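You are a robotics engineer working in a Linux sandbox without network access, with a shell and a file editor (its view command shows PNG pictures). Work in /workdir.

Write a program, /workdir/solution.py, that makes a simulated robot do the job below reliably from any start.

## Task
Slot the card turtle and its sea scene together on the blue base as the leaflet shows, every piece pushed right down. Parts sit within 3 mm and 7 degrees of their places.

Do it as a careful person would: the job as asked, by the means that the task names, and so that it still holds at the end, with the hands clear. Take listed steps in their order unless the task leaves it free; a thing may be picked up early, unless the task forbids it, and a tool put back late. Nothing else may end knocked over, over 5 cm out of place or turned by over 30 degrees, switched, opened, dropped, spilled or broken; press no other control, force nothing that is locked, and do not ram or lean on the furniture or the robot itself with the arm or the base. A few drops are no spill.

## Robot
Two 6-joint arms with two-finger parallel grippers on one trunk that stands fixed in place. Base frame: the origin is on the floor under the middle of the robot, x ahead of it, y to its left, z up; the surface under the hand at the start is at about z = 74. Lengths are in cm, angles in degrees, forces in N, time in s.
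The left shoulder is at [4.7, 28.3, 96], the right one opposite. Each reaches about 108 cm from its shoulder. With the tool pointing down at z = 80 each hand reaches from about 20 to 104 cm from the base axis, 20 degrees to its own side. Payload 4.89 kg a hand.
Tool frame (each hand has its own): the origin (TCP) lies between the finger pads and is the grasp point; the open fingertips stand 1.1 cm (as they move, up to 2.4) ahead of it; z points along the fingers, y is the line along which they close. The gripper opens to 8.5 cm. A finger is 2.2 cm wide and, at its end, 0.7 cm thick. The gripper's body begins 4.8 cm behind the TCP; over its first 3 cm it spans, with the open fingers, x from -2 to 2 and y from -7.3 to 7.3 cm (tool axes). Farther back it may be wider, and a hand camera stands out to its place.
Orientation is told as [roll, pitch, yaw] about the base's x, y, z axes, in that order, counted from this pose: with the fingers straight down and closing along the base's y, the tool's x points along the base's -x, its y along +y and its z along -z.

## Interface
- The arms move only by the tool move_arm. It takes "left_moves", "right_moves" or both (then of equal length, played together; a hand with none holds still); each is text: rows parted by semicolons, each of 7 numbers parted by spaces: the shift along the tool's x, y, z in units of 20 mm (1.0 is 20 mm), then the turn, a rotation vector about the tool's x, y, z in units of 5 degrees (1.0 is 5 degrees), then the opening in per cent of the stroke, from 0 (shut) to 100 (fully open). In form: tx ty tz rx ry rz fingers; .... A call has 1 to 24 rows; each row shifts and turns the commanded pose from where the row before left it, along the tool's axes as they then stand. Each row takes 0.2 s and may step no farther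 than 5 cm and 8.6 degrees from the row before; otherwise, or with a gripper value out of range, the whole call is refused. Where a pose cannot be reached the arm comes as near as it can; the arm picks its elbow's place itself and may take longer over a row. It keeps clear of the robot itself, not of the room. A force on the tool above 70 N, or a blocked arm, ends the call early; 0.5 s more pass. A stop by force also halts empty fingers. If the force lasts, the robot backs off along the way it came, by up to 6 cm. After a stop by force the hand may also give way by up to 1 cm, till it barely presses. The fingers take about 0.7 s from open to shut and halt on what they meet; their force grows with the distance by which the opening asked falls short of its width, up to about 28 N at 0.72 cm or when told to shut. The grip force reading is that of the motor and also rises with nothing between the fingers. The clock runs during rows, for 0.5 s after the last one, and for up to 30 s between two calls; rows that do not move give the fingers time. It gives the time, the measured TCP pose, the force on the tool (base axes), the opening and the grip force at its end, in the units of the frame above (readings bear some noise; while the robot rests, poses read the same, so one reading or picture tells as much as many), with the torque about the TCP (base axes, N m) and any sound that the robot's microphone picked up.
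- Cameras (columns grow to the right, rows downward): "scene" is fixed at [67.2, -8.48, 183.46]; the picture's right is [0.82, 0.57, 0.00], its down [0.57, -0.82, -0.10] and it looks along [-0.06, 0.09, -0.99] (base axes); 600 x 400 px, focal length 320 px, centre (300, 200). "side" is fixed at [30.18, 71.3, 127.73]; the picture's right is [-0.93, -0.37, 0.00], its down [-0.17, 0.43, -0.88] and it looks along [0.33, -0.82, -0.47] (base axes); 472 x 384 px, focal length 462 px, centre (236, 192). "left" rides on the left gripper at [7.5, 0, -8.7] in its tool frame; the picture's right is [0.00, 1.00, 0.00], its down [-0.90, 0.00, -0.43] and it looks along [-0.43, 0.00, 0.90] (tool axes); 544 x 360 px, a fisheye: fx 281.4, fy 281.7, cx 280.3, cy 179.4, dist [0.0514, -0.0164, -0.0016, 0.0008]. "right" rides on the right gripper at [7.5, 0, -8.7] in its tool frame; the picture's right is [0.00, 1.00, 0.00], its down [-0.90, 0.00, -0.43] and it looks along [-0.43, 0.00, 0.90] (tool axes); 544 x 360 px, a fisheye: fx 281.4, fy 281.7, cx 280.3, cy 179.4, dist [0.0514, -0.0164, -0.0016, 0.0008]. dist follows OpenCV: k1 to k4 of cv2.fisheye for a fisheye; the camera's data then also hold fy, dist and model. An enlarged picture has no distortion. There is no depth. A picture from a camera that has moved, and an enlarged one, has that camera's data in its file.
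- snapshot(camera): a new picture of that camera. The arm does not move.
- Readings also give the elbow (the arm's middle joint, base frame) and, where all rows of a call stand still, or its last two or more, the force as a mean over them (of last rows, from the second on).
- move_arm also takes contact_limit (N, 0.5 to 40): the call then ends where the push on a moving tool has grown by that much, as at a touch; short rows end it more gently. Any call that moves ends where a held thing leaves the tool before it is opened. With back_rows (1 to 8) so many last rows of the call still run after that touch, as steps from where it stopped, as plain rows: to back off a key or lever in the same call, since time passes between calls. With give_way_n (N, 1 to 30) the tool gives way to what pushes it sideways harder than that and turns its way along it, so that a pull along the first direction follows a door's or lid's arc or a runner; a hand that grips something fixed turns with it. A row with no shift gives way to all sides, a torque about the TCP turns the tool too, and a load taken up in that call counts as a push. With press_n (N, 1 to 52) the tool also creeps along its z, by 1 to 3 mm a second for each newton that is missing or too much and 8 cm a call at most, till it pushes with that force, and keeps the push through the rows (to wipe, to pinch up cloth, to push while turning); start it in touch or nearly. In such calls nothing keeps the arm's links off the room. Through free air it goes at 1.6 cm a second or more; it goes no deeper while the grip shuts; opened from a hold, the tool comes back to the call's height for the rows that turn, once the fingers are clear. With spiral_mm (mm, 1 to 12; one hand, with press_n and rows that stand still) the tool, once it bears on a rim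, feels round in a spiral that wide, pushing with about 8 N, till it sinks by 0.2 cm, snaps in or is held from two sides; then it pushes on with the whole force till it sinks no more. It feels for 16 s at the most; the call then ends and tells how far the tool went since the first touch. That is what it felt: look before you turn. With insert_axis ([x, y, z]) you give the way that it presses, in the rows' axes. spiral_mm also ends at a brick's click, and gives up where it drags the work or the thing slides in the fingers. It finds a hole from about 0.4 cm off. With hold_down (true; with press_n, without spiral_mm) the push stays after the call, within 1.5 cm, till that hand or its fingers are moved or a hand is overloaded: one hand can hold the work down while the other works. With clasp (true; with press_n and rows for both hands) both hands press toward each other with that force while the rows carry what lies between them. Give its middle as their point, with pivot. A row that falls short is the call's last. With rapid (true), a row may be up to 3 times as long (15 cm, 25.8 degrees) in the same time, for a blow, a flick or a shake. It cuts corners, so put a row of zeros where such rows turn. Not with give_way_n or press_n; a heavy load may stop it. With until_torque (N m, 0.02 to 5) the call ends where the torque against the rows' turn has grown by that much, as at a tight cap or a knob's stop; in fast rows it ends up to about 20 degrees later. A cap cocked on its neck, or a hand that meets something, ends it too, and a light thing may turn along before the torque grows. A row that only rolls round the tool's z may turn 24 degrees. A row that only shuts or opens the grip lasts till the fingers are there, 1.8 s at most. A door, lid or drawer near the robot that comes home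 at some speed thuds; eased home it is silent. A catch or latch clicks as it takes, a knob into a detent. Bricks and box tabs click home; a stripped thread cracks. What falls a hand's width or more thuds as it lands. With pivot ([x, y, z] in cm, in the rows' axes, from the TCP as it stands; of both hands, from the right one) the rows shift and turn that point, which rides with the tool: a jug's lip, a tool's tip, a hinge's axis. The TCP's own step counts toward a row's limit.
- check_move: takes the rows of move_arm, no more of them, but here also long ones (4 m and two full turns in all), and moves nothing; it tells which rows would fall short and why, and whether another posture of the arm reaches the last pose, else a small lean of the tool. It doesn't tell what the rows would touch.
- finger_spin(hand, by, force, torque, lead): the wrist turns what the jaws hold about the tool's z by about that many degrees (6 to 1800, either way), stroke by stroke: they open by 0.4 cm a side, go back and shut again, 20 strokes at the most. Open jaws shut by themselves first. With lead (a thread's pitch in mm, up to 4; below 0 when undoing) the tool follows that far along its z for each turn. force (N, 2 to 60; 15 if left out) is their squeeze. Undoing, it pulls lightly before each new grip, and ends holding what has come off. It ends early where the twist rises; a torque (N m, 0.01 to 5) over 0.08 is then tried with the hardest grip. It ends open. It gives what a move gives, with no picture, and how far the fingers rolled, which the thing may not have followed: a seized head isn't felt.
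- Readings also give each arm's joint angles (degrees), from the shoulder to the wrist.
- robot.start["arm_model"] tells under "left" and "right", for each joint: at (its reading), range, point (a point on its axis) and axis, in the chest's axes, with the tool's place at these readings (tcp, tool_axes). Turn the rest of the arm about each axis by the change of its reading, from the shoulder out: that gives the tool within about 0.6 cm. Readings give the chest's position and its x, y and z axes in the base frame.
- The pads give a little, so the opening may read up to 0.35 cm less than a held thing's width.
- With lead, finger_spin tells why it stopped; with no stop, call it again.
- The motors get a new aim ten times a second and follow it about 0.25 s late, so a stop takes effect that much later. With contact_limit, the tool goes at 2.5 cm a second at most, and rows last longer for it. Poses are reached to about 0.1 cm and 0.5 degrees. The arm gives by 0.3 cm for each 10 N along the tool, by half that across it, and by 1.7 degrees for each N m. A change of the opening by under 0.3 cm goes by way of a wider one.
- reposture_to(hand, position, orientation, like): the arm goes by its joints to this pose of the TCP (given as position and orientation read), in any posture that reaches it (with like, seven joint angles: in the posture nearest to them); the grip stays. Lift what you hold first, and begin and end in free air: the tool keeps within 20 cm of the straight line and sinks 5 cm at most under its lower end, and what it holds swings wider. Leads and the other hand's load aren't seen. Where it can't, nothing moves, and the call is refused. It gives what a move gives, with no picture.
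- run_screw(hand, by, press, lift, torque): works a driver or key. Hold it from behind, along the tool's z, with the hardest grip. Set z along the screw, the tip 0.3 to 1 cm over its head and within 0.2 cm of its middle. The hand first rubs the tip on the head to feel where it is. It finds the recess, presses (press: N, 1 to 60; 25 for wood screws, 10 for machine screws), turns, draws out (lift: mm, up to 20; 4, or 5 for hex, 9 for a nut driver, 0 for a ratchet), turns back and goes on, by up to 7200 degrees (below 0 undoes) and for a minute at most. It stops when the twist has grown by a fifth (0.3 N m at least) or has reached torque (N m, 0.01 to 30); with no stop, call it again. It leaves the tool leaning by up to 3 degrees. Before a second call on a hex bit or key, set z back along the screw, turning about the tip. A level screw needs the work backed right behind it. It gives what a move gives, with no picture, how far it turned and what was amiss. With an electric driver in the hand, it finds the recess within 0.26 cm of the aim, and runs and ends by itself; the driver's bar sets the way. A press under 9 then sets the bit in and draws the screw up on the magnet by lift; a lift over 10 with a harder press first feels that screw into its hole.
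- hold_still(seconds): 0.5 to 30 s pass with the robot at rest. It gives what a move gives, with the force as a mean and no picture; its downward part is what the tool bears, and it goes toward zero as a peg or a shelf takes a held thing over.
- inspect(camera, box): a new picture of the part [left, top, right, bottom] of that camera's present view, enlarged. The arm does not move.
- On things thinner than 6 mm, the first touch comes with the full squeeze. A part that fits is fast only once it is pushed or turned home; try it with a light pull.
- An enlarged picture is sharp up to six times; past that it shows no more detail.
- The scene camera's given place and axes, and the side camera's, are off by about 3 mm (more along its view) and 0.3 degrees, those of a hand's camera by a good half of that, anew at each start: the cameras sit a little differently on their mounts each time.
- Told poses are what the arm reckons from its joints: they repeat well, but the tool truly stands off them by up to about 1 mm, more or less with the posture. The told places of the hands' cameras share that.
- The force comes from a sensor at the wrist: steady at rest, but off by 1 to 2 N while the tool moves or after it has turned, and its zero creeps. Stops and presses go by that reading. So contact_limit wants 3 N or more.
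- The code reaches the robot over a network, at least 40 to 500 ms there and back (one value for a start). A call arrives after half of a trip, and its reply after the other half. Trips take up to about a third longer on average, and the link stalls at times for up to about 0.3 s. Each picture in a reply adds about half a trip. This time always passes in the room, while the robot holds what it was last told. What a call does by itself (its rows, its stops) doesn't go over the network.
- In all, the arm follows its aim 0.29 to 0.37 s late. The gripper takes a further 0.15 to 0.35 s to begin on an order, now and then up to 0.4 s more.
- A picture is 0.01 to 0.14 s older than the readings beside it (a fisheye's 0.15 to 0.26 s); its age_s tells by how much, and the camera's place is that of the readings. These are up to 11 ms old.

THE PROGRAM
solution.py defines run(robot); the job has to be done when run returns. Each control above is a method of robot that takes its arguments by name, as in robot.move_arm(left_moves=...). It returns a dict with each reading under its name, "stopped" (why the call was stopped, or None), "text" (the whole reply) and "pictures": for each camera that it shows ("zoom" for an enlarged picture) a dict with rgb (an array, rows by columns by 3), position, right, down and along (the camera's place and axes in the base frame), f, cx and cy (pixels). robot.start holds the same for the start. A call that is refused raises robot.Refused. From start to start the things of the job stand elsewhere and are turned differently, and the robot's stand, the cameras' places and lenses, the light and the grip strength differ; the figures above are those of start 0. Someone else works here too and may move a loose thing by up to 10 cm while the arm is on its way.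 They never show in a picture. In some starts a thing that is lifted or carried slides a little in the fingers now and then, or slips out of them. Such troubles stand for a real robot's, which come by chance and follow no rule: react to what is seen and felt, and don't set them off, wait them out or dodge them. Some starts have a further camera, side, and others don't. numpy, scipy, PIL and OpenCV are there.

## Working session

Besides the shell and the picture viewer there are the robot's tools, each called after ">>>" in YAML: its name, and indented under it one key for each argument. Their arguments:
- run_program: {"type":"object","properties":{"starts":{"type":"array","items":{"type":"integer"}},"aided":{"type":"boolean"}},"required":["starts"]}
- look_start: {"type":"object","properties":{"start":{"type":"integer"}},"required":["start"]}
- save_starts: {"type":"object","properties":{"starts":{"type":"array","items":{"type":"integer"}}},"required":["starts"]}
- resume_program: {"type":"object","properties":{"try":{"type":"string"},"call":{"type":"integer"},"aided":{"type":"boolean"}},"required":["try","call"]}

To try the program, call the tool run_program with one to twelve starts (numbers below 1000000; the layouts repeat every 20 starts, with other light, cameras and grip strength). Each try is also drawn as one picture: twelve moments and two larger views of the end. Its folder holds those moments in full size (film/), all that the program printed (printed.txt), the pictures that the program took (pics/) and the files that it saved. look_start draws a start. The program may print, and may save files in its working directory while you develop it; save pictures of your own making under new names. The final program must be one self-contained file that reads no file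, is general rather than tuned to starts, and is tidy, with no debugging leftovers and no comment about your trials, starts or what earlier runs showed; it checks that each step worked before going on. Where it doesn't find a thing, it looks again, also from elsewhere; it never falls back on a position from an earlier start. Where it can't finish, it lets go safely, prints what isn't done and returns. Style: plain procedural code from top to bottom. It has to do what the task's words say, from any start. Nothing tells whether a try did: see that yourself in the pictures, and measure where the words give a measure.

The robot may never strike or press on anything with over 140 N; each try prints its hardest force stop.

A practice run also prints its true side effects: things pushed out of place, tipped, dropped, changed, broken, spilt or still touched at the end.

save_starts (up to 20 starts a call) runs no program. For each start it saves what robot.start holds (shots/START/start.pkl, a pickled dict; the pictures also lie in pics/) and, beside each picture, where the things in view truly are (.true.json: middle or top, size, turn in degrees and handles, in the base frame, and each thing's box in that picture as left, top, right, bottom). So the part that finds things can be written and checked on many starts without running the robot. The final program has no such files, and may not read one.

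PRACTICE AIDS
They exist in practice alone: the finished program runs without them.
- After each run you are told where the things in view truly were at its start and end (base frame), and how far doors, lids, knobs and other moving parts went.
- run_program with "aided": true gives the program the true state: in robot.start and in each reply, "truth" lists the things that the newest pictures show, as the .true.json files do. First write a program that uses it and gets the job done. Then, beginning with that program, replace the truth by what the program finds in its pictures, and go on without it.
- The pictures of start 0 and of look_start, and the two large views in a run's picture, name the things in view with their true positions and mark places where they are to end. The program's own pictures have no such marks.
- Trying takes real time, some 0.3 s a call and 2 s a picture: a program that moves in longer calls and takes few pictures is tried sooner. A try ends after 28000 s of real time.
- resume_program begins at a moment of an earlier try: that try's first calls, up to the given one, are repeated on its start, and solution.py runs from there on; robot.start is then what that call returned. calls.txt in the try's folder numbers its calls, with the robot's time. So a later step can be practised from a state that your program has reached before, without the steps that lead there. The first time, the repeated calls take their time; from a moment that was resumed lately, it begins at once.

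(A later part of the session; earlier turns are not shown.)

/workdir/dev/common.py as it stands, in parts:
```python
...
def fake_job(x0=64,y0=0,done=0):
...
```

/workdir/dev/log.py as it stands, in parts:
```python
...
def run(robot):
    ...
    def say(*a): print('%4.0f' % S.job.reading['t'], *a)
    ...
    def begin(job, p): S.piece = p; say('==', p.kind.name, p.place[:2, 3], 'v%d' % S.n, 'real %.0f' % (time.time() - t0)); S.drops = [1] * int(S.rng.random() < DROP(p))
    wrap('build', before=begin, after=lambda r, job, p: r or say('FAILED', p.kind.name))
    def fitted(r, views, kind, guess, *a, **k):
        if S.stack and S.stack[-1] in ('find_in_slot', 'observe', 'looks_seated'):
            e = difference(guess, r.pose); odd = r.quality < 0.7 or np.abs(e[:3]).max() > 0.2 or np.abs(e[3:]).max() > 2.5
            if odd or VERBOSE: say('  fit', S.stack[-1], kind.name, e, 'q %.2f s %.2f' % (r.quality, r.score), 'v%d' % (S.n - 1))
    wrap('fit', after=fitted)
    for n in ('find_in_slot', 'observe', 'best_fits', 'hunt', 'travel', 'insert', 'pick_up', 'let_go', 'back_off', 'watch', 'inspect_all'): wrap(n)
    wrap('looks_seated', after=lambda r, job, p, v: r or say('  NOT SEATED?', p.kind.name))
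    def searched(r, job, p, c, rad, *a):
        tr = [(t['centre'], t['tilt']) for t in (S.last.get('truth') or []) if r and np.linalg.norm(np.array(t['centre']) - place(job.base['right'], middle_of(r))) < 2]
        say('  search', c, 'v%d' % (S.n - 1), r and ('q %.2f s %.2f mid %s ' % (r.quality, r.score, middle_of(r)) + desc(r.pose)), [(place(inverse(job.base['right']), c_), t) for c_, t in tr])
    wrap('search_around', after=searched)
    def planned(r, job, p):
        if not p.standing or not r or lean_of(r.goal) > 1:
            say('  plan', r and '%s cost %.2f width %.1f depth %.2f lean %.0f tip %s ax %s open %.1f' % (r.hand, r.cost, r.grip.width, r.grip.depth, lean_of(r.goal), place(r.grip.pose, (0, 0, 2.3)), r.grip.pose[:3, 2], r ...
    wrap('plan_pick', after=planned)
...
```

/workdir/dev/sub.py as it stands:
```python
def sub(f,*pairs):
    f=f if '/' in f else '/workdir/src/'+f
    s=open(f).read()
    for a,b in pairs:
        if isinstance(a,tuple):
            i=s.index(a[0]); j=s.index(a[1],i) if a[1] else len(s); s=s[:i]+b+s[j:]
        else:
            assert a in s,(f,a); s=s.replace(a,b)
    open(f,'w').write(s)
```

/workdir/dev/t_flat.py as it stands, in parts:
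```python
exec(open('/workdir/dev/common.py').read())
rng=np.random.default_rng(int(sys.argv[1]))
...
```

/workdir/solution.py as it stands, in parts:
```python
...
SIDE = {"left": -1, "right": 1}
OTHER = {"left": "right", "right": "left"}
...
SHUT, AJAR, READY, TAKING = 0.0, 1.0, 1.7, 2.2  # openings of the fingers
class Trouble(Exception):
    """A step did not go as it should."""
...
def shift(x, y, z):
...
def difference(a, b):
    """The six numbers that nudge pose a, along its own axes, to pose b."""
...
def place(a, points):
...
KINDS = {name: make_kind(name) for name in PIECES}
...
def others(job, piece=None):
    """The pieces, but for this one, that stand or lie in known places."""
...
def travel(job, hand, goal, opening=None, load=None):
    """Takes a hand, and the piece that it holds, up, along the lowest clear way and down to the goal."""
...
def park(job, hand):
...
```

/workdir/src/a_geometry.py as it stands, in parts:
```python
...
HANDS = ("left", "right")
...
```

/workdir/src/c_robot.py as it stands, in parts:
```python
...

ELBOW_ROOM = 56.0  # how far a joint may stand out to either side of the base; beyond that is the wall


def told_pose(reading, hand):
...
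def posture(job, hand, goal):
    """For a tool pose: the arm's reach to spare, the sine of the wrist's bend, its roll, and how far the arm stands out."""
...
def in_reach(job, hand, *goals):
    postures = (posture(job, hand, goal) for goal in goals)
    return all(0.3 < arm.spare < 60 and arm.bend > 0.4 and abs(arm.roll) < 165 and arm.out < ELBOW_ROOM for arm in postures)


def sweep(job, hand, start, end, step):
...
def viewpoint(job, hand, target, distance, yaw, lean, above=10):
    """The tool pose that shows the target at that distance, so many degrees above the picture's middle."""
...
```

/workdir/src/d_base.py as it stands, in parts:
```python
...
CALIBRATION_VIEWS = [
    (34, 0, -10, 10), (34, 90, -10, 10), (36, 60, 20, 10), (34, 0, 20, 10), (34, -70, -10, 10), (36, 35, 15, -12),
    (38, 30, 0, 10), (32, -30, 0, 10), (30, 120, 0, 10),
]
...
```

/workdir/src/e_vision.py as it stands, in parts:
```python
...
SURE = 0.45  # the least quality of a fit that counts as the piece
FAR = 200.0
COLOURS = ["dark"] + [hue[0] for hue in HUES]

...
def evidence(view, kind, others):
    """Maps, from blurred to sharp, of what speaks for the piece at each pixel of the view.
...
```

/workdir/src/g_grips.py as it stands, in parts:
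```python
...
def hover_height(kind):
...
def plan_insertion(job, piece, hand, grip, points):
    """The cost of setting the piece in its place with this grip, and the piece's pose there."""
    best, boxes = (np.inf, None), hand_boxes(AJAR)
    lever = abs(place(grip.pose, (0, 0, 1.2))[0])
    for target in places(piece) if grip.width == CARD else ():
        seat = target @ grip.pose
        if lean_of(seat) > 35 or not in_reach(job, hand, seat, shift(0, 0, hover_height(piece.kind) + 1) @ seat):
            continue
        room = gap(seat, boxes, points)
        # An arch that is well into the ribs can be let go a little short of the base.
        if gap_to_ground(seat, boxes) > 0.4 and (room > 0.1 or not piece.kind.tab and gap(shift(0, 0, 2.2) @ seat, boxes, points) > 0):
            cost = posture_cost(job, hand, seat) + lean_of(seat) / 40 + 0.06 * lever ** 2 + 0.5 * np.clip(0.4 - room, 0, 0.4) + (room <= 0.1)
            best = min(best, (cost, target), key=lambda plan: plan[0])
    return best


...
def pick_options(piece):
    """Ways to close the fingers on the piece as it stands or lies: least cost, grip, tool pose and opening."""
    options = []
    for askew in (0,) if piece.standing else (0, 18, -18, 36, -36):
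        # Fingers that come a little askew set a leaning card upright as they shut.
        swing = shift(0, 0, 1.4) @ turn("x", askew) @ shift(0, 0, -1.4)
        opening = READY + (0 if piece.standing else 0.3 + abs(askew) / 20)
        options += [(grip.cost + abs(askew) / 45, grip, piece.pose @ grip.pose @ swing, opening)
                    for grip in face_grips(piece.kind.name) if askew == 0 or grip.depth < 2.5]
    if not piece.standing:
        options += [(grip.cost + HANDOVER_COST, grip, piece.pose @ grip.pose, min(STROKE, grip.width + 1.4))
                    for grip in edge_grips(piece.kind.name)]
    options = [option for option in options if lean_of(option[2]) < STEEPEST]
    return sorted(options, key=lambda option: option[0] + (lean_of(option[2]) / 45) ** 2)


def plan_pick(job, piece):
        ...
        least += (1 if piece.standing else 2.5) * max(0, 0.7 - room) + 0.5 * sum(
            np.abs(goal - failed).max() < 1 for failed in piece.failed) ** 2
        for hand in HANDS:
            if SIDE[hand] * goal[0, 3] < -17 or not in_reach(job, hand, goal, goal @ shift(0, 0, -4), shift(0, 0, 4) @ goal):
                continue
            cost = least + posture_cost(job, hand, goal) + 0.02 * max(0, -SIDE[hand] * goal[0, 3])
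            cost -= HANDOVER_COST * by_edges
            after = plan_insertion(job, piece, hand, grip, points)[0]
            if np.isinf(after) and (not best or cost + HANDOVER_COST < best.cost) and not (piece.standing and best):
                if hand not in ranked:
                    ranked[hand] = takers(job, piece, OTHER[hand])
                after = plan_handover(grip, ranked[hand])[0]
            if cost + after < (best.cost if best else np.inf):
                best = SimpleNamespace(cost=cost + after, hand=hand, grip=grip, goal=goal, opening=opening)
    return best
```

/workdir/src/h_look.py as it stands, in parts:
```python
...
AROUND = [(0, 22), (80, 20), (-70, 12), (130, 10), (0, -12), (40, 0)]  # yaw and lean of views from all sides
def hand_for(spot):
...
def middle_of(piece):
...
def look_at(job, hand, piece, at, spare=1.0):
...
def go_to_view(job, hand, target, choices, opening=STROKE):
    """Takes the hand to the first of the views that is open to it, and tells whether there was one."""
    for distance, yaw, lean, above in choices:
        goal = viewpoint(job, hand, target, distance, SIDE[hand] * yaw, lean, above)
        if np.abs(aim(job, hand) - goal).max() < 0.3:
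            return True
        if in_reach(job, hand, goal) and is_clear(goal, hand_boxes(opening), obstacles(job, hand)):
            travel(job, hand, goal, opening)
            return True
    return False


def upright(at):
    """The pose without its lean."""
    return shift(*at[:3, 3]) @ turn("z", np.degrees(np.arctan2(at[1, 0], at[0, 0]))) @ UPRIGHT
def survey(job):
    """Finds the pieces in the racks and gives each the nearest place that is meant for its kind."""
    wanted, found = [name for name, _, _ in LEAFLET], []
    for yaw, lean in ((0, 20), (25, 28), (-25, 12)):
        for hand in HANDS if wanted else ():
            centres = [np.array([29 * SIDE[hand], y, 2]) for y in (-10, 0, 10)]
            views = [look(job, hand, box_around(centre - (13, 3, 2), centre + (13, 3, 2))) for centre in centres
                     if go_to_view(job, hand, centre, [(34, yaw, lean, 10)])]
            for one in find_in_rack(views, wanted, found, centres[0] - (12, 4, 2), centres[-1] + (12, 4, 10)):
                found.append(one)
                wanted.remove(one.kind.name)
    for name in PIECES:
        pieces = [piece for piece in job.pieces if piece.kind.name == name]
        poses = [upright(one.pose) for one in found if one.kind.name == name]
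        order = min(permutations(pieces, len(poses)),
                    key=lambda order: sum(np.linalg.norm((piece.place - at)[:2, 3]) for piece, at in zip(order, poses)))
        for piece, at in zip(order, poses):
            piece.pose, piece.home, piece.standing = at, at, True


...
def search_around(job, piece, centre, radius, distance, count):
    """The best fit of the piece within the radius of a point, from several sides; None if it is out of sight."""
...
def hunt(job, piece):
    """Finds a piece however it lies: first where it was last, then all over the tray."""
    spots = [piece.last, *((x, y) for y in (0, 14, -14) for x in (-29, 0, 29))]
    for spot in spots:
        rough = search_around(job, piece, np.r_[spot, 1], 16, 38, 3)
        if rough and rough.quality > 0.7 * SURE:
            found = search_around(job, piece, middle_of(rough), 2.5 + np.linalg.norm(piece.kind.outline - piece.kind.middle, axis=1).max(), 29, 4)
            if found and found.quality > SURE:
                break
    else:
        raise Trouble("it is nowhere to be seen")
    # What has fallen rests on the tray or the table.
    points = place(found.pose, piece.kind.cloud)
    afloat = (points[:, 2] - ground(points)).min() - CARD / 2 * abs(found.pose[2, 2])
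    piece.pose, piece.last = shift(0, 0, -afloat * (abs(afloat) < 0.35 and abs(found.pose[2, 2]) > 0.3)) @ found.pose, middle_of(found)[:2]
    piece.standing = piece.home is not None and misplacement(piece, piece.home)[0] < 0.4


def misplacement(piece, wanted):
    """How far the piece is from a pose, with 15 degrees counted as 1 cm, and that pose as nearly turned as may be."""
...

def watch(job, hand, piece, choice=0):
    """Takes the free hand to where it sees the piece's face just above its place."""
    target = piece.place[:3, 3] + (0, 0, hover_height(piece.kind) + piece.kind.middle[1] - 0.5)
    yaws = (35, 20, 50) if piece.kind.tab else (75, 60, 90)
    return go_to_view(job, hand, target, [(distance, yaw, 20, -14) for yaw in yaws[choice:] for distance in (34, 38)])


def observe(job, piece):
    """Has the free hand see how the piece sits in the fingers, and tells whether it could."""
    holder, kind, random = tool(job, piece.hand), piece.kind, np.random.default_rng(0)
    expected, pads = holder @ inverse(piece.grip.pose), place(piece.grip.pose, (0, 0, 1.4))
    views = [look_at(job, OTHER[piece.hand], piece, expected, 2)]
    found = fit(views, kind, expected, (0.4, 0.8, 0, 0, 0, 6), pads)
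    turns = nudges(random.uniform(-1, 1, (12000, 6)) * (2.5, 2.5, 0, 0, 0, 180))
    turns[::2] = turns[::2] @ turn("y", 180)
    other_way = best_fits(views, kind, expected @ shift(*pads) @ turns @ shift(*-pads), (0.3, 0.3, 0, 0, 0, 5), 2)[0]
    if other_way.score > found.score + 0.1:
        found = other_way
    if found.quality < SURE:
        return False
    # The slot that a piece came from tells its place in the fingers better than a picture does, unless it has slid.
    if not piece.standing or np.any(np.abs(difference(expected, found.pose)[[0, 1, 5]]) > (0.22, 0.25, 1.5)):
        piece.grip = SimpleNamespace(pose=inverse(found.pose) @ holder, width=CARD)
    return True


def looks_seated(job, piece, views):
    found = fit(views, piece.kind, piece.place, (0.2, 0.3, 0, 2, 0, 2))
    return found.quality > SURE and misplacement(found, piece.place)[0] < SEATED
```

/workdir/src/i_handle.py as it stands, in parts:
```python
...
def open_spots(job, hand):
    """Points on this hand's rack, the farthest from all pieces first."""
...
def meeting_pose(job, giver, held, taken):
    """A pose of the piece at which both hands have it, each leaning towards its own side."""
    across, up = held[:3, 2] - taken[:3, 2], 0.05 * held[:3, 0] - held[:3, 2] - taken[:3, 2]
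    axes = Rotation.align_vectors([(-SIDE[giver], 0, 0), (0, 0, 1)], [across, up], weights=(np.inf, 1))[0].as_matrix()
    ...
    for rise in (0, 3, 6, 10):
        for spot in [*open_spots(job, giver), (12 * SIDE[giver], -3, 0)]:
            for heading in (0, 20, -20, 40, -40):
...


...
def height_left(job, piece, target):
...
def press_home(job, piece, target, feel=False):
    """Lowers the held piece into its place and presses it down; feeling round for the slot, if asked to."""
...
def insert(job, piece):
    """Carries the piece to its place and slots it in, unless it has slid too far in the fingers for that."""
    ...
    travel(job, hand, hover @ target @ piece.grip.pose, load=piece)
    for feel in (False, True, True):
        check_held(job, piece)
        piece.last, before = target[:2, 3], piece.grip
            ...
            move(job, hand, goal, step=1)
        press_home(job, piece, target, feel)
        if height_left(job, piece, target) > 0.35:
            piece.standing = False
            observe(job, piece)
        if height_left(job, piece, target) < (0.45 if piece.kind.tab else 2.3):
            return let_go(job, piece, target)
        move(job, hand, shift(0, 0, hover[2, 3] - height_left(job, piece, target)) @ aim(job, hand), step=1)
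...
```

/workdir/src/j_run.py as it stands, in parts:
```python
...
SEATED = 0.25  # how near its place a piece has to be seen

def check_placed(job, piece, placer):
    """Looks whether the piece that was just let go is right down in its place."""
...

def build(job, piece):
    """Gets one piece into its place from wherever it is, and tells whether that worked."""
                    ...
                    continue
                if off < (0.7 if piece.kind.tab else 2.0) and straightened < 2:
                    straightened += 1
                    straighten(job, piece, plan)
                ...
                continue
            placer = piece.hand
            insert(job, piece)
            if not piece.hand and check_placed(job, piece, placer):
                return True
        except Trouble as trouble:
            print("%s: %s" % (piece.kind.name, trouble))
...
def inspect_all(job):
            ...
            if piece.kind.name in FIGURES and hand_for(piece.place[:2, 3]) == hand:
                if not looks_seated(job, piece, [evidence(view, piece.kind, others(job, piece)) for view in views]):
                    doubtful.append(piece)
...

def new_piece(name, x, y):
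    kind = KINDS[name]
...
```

```bash
cd /workdir && cp -r src src_bak_014 && cat > dev/e1.py <<'EOF'
import sys; sys.path.insert(0,'/workdir/dev')
from sub import sub
sub('c_robot.py',
('''ELBOW_ROOM = 56.0  # how far a joint may stand out to either side of the base; beyond that is the wall
''','''ELBOW_ROOM = 56.0  # how far a joint may stand out to either side of the base; beyond that is the wall
NEAREST = 27.0  # how near a hand may come to the robot's own trunk
'''),
('''    postures = (posture(job, hand, goal) for goal in goals)
    return all(0.3 < arm.spare < 60 and arm.bend > 0.4 and abs(arm.roll) < 165 and arm.out < ELBOW_ROOM for arm in postures)
''','''    postures = (posture(job, hand, goal) for goal in goals)
    return all((job.base[hand] @ goal)[0, 3] > NEAREST for goal in goals) and all(
        0.3 < arm.spare < 65 and arm.bend > 0.4 and abs(arm.roll) < 165 and arm.out < ELBOW_ROOM for arm in postures)
'''))
sub('h_look.py',
('''            travel(job, hand, goal, opening)
            return True
    return False
''','''            try:
                travel(job, hand, goal, opening)
                return True
            except Trouble as trouble:
                print("Looking from elsewhere: %s" % trouble)
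    return False
'''),
('''            piece.pose, piece.home, piece.standing = at, at, True
''','''            piece.pose, piece.home, piece.last, piece.standing = at, at, at[:2, 3], True
'''),
(('''    spots = [piece.last, *((x, y) for y in (0, 14, -14)''','''    # What has fallen rests'''),
'''    finds, radius = [], 2.5 + np.linalg.norm(piece.kind.outline - piece.kind.middle, axis=1).max()
    for spot in [piece.last, *((x, y) for y in (0, 14, -14) for x in (-29, 0, 29))]:
        rough = search_around(job, piece, np.r_[spot, 1], 16, 38, 3)
        if rough and rough.quality > 0.7 * SURE:
            close = search_around(job, piece, middle_of(rough), radius, 29, 4)
            finds += [close] if close and close.quality > SURE else []
        if finds and finds[-1].score > PLAIN:
            break
    if not finds:
        raise Trouble("it is nowhere to be seen")
    found = max(finds, key=lambda one: one.score)
'''),
('> (0.22, 0.25, 1.5)','> (0.3, 0.25, 1.5)'),
('''def looks_seated(job, piece, views):''','''def looks_seated(piece, views):'''),
('''def watch(job, hand, piece, choice=0):''','''def is_in_slot(piece):
    """Whether the piece is in its place, though it may lean or stand proud."""
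    error = difference(misplacement(piece, piece.place)[1], piece.pose)
    return np.all(np.abs(error) < (0.7, 0.7 if piece.kind.tab else 3.8, 0.7, 12, 12, 12))


def watch(job, hand, piece, choice=0):'''))
sub('e_vision.py',
('''FAR = 200.0
''','''PLAIN = 0.18  # the score of a fit that ends the search for a lost piece
FAR = 200.0
'''))
sub('g_grips.py',
('shift(0, 0, 2.2) @ seat','shift(0, 0, 3.5) @ seat'),
('''        opening = READY + (0 if piece.standing else 0.3 + abs(askew) / 20)
''','''        opening = 1.3 + 0.3 * piece.kind.middle[1] if piece.standing else 2 + abs(askew) / 20
'''))
sub('i_handle.py',
('''[*open_spots(job, giver), (12 * SIDE[giver], -3, 0)]''','''[*open_spots(job, giver), *((x * SIDE[giver], -3, 0) for x in (17, 14, 11))]'''),
('''    for feel in (False, True, True):
''','''    for attempt in range(3):
'''),
('''        press_home(job, piece, target, feel)
''','''        press_home(job, piece, target, feel=attempt > 0)
'''),
('''        if height_left(job, piece, target) < (0.45 if piece.kind.tab else 2.3):
''','''        if height_left(job, piece, target) < (0.45 if piece.kind.tab else 2.3 if attempt < 2 else 3.6):
'''))
sub('j_run.py',
(('def check_placed(','def build('),'''def is_seated(job, piece):
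    """Looks from the piece's own side whether it is right down in its place."""
    hand = hand_for(piece.place[:2, 3])
    park(job, OTHER[hand])
    choices = [(30, 45, 22, 8), (30, 0, 0, 8)] if piece.kind.tab else [(30, 90, 25, 5), (30, 70, 25, 5)]
    return any(go_to_view(job, hand, middle_of(piece), [choice]) and looks_seated(piece, [look_at(job, hand, piece, piece.place)])
               for choice in choices)


'''),
('''                if off < (0.7 if piece.kind.tab else 2.0) and straightened < 2:
''','''                if is_in_slot(piece) and straightened < 2 and plan.direct:
'''),
('''            placer = piece.hand
            insert(job, piece)
            if not piece.hand and check_placed(job, piece, placer):
                return True
''','''            watcher = OTHER[piece.hand]
            insert(job, piece)
            if piece.hand:
                continue
            # The arches hide one another from the watching hand.
            if piece.kind.tab and looks_seated(piece, [look_at(job, watcher, piece, piece.place)]) or is_seated(job, piece):
                return True
'''),
(('''                if not looks_seated(job, piece, [evidence(view''','''def new_piece'''),'''                if not looks_seated(piece, [evidence(view, piece.kind, others(job, piece)) for view in views]):
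                    doubtful.append(piece)
    return [piece for piece in doubtful if not is_seated(job, piece)]


'''))
sub('g_grips.py',
('''            if np.isinf(after) and (not best''','''            direct = np.isfinite(after)
            if not direct and (not best'''),
('goal=goal, opening=opening)','goal=goal, opening=opening, direct=direct)'))
sub('/workdir/dev/log.py',
("lambda r, job, p, v: r or say('  NOT SEATED?'","lambda r, p, v: r or say('  NOT SEATED?'"))
EOF
python dev/e1.py && dev/build.sh dev 0 0 0 && python - <<'EOF'
import sys; sys.path.insert(0,'/workdir')
import solution as S
for n,k in S.KINDS.items(): print(n, k.middle.round(2), round(1.3+0.3*k.middle[1],2))
EOF
cat dev/common.py; cat dev/t_flat.py
```

```text
long rib [0.   2.92 0.  ] 2.18
short rib [0.   2.56 0.  ] 2.07
large arch [0.  3.4 0. ] 2.32
medium arch [0.   3.24 0.  ] 2.27
small arch [0.  2.7 0. ] 2.11
head [-0.52  2.56  0.  ] 2.07
tail [0.12 0.94 0.  ] 1.58
large flipper [0.12 1.24 0.  ] 1.67
small flipper [0.14 0.84 0.  ] 1.55
sign [0.   5.12 0.  ] 2.84
seaweed [0.   4.28 0.  ] 2.58
starfish [0.   1.58 0.  ] 1.77
coral [0.   1.56 0.  ] 1.77
fish [-0.04  1.34  0.  ] 1.7
import sys; sys.path.insert(0,'/workdir/dev')
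from data import *
import glob as _g
for _f in sorted(_g.glob('/workdir/src/*.py')): exec(compile(open(_f).read(),_f,'exec'))
P = [('long', 'left', 11.6, 32.9, 0, 0, 4.6, 0), ('short', 'left', 0, 32.7, -3, 0, 3.9, 0), ('short', 'right', 0, -32.7, 3, 0, 3.9, 0),
     ('large', 'left', 5.8, 32.7, 0, 0, 4.2, 1.5), ('medium', 'left', -5.8, 33.3, 0, 2.7, 3.9, 1.5), ('medium', 'right', -5.8, -32.3, 0, -2.7, 3.9, -1.5),
     ('small', 'left', -11.6, 32.3, 0, 5.4, 2.7, 1.5), ('small', 'right', -11.6, -31.9, 0, -5.4, 2.7, -1.5),
     ('head', 'left', 5.8, 21.25, 0, 10.1, 4.2, 0.4), ('tail', 'right', -11.6, -23.15, 0, -9.6, 0.9, 0),
     ('lflip', 'left', -5.8, 22.25, -7.3, 4.6, 1.7, 0), ('sflip', 'right', -5.8, -21.85, -7.3, -5.0, 1.1, 0),
     ('lflip', 'right', 5.8, -25.35, 7.3, 4.6, 1.7, 0), ('sflip', 'left', -11.6, 23.4, 7.3, -5.0, 1.1, 0),
     ('sign', 'right', 11.6, -32.9, 10.1, 0, 9.0, 0), ('weed', 'left', 11.6, 19.7, 10.1, 10.8, 6.8, 0), ('weed', 'right', 11.6, -22.3, 10.1, -10.8, 6.8, 0),
     ('star', 'left', 0, 20.85, -10.1, 10.8, 1.9, 0), ('coral', 'right', 5.8, -33.3, -10.1, -0.4, 2.0, 0), ('fish', 'right', 0, -20.9, -10.1, -10.6, 1.9, 0)]
LONG={'long':'long rib','short':'short rib','large':'large arch','medium':'medium arch','small':'small arch','head':'head','tail':'tail','lflip':'large flipper','sflip':'small flipper','sign':'sign','weed':'seaweed','star':'starfish','coral':'coral','fish':'fish'}
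def rack_pose(k):
    nm,h,rx,ry=P[k][:4]; return shift(-ry,rx,-1.0 if abs(P[k][7])>1 else 0)@turn('x',90)
def face(view,T,ur,vr,res,side=0.15):
    g=plane_grid(np.arange(*ur,res),np.arange(vr[1],vr[0],-res))+(0,0,side); return sample(view.rgb,project(view,place(T,g)))
def gridded(im,ur,vr,res):
    im=im.copy()
    for u in range(int(np.ceil(ur[0])),int(ur[1])+1):
        for v in range(int(np.ceil(vr[0])),int(vr[1])+1): cv2.circle(im,(int(round((u-ur[0])/res)),int(round((vr[1]-v)/res))),1,(255,0,255) if u and v else (255,255,255),-1)
    return im
def balanced(run):
    A=views(run)
    for h in HANDS:
        c=np.mean([np.median(sample(d['view'].rgb,project(d['view'],plane_grid(np.arange(-10,10,1.),np.arange(-9,9,1.)))).reshape(-1,3),0) for d in A if d['tag']=='cal' and d['hand']==h],0)
        for d in A:
            if d['hand']==h: d['balance']=np.array(BASE_BLUE)/c
    return A
def overlay(view,kind,T,im=None,col=(255,0,255)):
    im=view.rgb.copy() if im is None else im; side=np.sign(place(inverse(T),view.pose[:3,3])[2])*0.15
    for p in project(view,place(T,kind.lines+(0,0,side))): cv2.circle(im,(int(p[0]*16),int(p[1]*16)),12,col,-1,cv2.LINE_AA,4)
    cv2.polylines(im,[np.int32(project(view,place(T,kind.outline+(0,0,side)))*16)],True,(0,0,255),1,cv2.LINE_AA,4); return im
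def target_pose(k):
    nm,h,rx,ry,px,py,tip,off=P[k]; return shift(-py,px,0)@turn('z',90*(abs(off)>1))@UPRIGHT
PAL=dict(dark=(0,0,0),teal=(0,150,150),green=(0,110,0),lime=(150,230,60),yellow=(240,220,0),orange=(255,130,0),brown=(120,50,20),red=(255,0,0),pink=(255,130,200),purple=(130,0,220),white=(230,230,230),wood=(200,180,140),blue=(110,170,230),pale=(128,128,128))
def labelled(view): return np.uint8([PAL[c] for c in COLOURS])[view.colour]
def fake_job(x0=64,y0=0,done=0):
    st=pickle.load(open('/workdir/shots/0/start.pkl','rb'))
    job=SimpleNamespace(robot=SimpleNamespace(start=st),reading=dict(st),base=dict.fromkeys(HANDS,shift(x0,y0,76.3)@turn('z',-90)),opening=dict.fromkeys(HANDS,1.0),aim={},arm={h:measure_arm(st,h) for h in HANDS},
        mount={h:inverse(told_pose(st,h))@camera_pose(st['pictures'][h]) for h in HANDS},pieces=[])
    order=[2,0,1,3,4,5,6,7,8,9,12,13,10,11,14,15,16,18,17,19]
    for i,(k,(name,x,y)) in enumerate(zip(order,LEAFLET)):
        kind=KINDS[name]; T=shift(x,y,0)@turn('z',0 if kind.tab else 90)@UPRIGHT
        if name=='small flipper': k=11 if y>0 else 13
        job.pieces.append(SimpleNamespace(kind=kind,place=T,pose=T if i<done else rack_pose(k),standing=True,failed=[],hand=None,grip=None))
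    for h in HANDS: fake_set(job,h,shift(37*SIDE[h],-14,25)@pointing_down(0))
    return job
def fake_set(job,h,T):
    W=job.base[h]@T; job.aim[h]=W; job.reading[h+'_position']=W[:3,3]; job.reading[h+'_orientation']=Rotation.from_matrix(W[:3,:3]@np.diag([-1.,1,-1])).as_euler('xyz',degrees=True)
def load(run,i):
    d=pickle.load(open(f'/workdir/runs/{run}/v{i:03d}.pkl','rb')); d['view']=SimpleNamespace(**d['view']); return d
def job_of(d):
    st=d['state']; job=fake_job(); job.base=st['base']; job.aim=st['aim']; job.opening=st['opening']; job.balance=st['balance']; job.reading=st['reading']
    job.pieces=[SimpleNamespace(**dict(p,kind=KINDS[p['kind']])) for p in st['pieces']]
    return job,(job.pieces[st['cur']] if st['cur'] is not None else None)
exec(open('/workdir/dev/common.py').read())
rng=np.random.default_rng(int(sys.argv[1]))
def move(job,hand,*g,**k): fake_set(job,hand,g[-1])
def drive(job,hand,g,**k):
    if g: fake_set(job,hand,g[-1])
from collections import Counter
C=Counter()
for it in range(int(sys.argv[2])):
    n=int(rng.integers(20)); job=fake_job(*[(64,0),(74,2),(54,7),(69,-8)][it%4],done=n); p=job.pieces[n]; p.standing=False
    a,b=p.pose[:2,3],p.place[:2,3]; pts=obstacles(job,but=p); tree=cKDTree(pts[:,:2])
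    for _ in range(300):
        c=a+(b-a)*rng.uniform()+rng.normal(0,2,2); T=shift(*c,0.15)@turn('z',rng.uniform(0,360))@turn('x',rng.choice([0,180]))@shift(*-p.kind.middle)
        o=place(T,p.kind.area)
        if tree.query(o[:,:2])[0].min()>0.3 and np.mean(ground(o)==0)>0.6: break
    else: print('no room',p.kind.name); continue
    p.pose=T; t=time.time(); r=plan_pick(job,p); note=''
    for k in range(2):
        if r is None:
            try: drag(job,p); d=p.last-middle_of(p)[:2]; p.pose=shift(*d,0)@p.pose; r=plan_pick(job,p); note+=' drag %s'%d
            except Trouble: note+=' NODRAG'; break
    C[(bool(r),bool(note))]+=1
    if r: 
        g=plan_handover(r.grip,takers(job,p,OTHER[r.hand]))[1]
        try: m=meeting_pose(job,r.hand,r.grip.pose,g.pose); note+=' meet %s lean %.0f'%(m[:3,3],lean_of(m@r.grip.pose))+(' ok' if plan_insertion(job,p,OTHER[r.hand],g,pts)[1] is not None else ' TWICE')
        except Trouble as e: note+=' NOMEET'
    print(p.kind.name,c,'%.0fs'%(time.time()-t),r and '%s cost %.1f w %.1f d %.2f lean %.0f'%(r.hand,r.cost,r.grip.width,r.grip.depth,lean_of(r.goal)),note,flush=True)
print(C)
```

```bash
cd /workdir && cat > dev/t_reach.py <<'EOF'
exec(open('/workdir/dev/common.py').read())
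for x0,y0 in [(54,7),(54,-3),(59,2),(74,2),(69,-8),(69,7)]:
    job=fake_job(x0,y0); out=[]
    for p in job.pieces:
        target = p.place[:3, 3] + (0, 0, hover_height(p.kind) + p.kind.middle[1] - 0.5)
        yaws = (35, 20, 50) if p.kind.tab else (75, 60, 90)
        s=''
        for h in HANDS:
            s+=''.join('+' if in_reach(job,h,viewpoint(job,h,target,d,SIDE[h]*y,20,-14)) else '.' for y in yaws for d in (34,38))+' '
        h=hand_for(p.place[:2,3]); ch=[(30, 45, 22, 8), (30, 0, 0, 8)] if p.kind.tab else [(30, 90, 25, 5), (30, 70, 25, 5)]
        s+=''.join('+' if in_reach(job,h,viewpoint(job,h,place(p.place,p.kind.middle),d,SIDE[h]*y,l,a)) else '.' for d,y,l,a in ch)
        h=hand_for(middle_of(p)); s+=' '+''.join('+' if in_reach(job,h,viewpoint(job,h,middle_of(p),28,SIDE[h]*y,22,12)) else '.' for y in (0,20,40))
        if '.' in s: out.append((p.kind.name,s))
    print(x0,y0,out)
    for h in HANDS:
        print('  ',h,'survey',[''.join('+' if in_reach(job,h,viewpoint(job,h,(29*SIDE[h],y,2),34,SIDE[h]*yaw,lean,10)) else '.' for y in (-10,0,10)) for yaw,lean in ((0, 20), (25, 28), (-25, 12))],
          'cal',''.join('+' if in_reach(job,h,viewpoint(job,h,(0,0,0),d,SIDE[h]*y,l,a)) else '.' for d,y,l,a in CALIBRATION_VIEWS),
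          'insp',''.join('+' if in_reach(job,h,viewpoint(job,h,(6*SIDE[h],0,3),36,SIDE[h]*y,25,8)) else '.' for y in (0,50)),
          'hunt',[''.join('+' if in_reach(job,h,viewpoint(job,h,(x*SIDE[h],yy,1),38,SIDE[h]*y,l,12)) else '.' for y,l in AROUND) for x in (0,29) for yy in (-14,0,14)])
EOF
python dev/t_reach.py; (timeout 500 python dev/t_flat.py 1 12 > /tmp/f1.txt 2>&1 &) ; (timeout 500 python dev/t_flat.py 2 12 > /tmp/f2.txt 2>&1 &); sleep 100; cat /tmp/f1.txt /tmp/f2.txt; nproc
```

```text
54 7 [('large flipper', '+++.++ +++.++ ++ +++'), ('small flipper', '+++.++ +++.++ ++ +++'), ('coral', '+...++ +...++ ++ +++'), ('starfish', '+...++ +...++ ++ +++'), ('fish', '+...++ +...++ ++ +++')]
   left survey ['+++', '+++', '+++'] cal +++++++++ insp ++ hunt ['++++++', '++++++', '++++++', '++++++', '++++++', '++++++']
   right survey ['+++', '+++', '+++'] cal +++++++++ insp ++ hunt ['++++++', '++++++', '++++.+', '+.++++', '+.++++', '+.++++']
54 -3 [('large flipper', '+++.++ +++.++ ++ +++'), ('small flipper', '+++.++ +++.++ ++ +++'), ('coral', '+...++ +...++ ++ +++'), ('starfish', '+...++ +...++ ++ +++'), ('fish', '+...++ ....++ ++ +++')]
   left survey ['+++', '+++', '+++'] cal +++++++++ insp ++ hunt ['++++++', '++++++', '++++++', '++++++', '+.++++', '+.++++']
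   right survey ['+++', '+++', '+++'] cal +++++++++ insp ++ hunt ['++++++', '++++++', '++++++', '++++++', '++++++', '+.++++']
59 2 []
   left survey ['+++', '+++', '+++'] cal +++++++++ insp ++ hunt ['++++++', '++++++', '++++.+', '++++++', '+.++++', '+.++++']
   right survey ['+++', '+++', '+++'] cal +++++++++ insp ++ hunt ['++++++', '++++++', '++++.+', '++++++', '+.++++', '+.++++']
74 2 [('sign', '++++++ ++++++ +. +++')]
   left survey ['+++', '+++', '+++'] cal +++++++++ insp ++ hunt ['++++++', '++++.+', '++....', '+.++++', '+.++++', '+.+..+']
   right survey ['+++', '+++', '+++'] cal .++++++++ insp ++ hunt ['++++++', '++++.+', '++....', '+.++++', '+.++++', '+.+..+']
69 -8 []
   left survey ['+++', '+++', '+++'] cal +++++++++ insp ++ hunt ['++++++', '++++.+', '++....', '+.++++', '+.++++', '+.++.+']
   right survey ['+++', '+++', '+++'] cal +++++++++ insp ++ hunt ['++++++', '++++++', '++...+', '++++++', '++++++', '+.++.+']
69 7 []
   left survey ['+++', '+++', '+++'] cal +++++++++ insp ++ hunt ['++++++', '++++++', '++...+', '++++++', '++++++', '+.++.+']
   right survey ['+++', '+++', '+++'] cal +++++++++ insp ++ hunt ['++++++', '++++.+', '++....', '+.++++', '+.++++', '+.++.+']
tail [10.93 -3.18] 4s right cost 4.8 w 4.4 d 0.15 lean 0  meet [22.33 -5.54  7.92] lean 45 ok
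coral [ 9.6  -7.65] 3s right cost 4.0 w 4.0 d 0.15 lean 0  meet [25.37 -4.27  7.86] lean 45 ok
small arch [-12.67  -0.31] 5s left cost 4.3 w 5.2 d 0.80 lean 0  meet [-27.33  -0.9    6.24] lean 45 ok
sign [8.7  9.67] 2s right cost 4.1 w 3.8 d 0.15 lean 0  meet [30.73 -5.22  2.79] lean 45 ok
small arch [-30.4  -13.33] 3s left cost 4.5 w 5.2 d 0.15 lean 0  meet [-32.64  -5.55   6.24] lean 45 ok
seaweed [12.44 10.53] 2s right cost 4.6 w 4.8 d 0.15 lean 0  meet [24.81 -8.47  4.22] lean 45 ok
long rib [-11.43   0.82] 4s left cost 4.3 w 7.4 d 0.15 lean 0  meet [-27.14   4.2    8.88] lean 45 ok
long rib [-10.76   6.7 ] 4s left cost 4.3 w 6.4 d 0.15 lean 0  drag [1.   1.73] meet [-26.17   5.35   8.94] lean 45 ok
large arch [-31.61   6.34] 4s left cost 4.3 w 6.7 d 0.15 lean 0  meet [-26.12   5.97   8.6 ] lean 45 ok
small arch [-32.41  -7.79] 3s left cost 4.5 w 5.2 d 0.15 lean 0  meet [-24.2    5.6    6.24] lean 45 ok
large flipper [25.9   4.19] 2s right cost 4.2 w 4.4 d 0.15 lean 0  meet [21.5  -6.06  7.93] lean 45 ok
medium arch [-28.46  -5.49] 3s left cost 4.4 w 6.2 d 0.15 lean 0  meet [-25.91   5.78   8.88] lean 45 ok
Counter({(True, False): 11, (True, True): 1})
seaweed [21.83 11.7 ] 2s right cost 4.1 w 4.8 d 0.15 lean 0  meet [25.67 -6.67  4.05] lean 45 ok
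coral [24.4   4.85] 4s right cost 4.3 w 4.0 d 0.15 lean 0  meet [25.37 -4.27  7.86] lean 45 ok
sign [31.56 13.69] 3s right cost 3.7 w 1.8 d 0.80 lean 0  meet [29.27 -1.5   2.77] lean 45 ok
small arch [-30.67 -12.7 ] 3s left cost 4.5 w 5.2 d 0.15 lean 0  meet [-29.27  -2.89   9.13] lean 45 ok
short rib [6.43 0.45] 8s right cost 4.0 w 5.5 d 0.15 lean 0  meet [13.37 -2.04  6.47] lean 45 ok
long rib [-11.18   1.29] 5s left cost 4.3 w 6.2 d 0.15 lean 0  meet [-27.28  -0.96   8.92] lean 45 ok
long rib [-29.7  12.5] 4s left cost 4.2 w 5.3 d 0.80 lean 0  meet [-26.5   -4.97   8.92] lean 45 ok
medium arch [-10.79  -3.63] 4s left cost 4.3 w 6.4 d 0.15 lean 0  meet [-25.91  -5.78   8.88] lean 45 ok
seaweed [-18.9   11.17] 1s left cost 4.1 w 4.8 d 0.15 lean 0  meet [-31.76  -3.23   4.05] lean 45 ok
small flipper [ 3.25 -8.63] 10s right cost 4.5 w 4.1 d 0.15 lean 0  meet [21.58 -6.18  7.82] lean 45 ok
short rib [-7.89 -4.55] 4s left cost 4.9 w 5.3 d 0.15 lean 0  meet [-27.11   3.91   9.13] lean 45 ok
medium arch [-31.04  -5.66] 2s left cost 4.3 w 6.3 d 0.15 lean 0  meet [-24.48   5.81   5.88] lean 45 ok
Counter({(True, False): 12})
2
```

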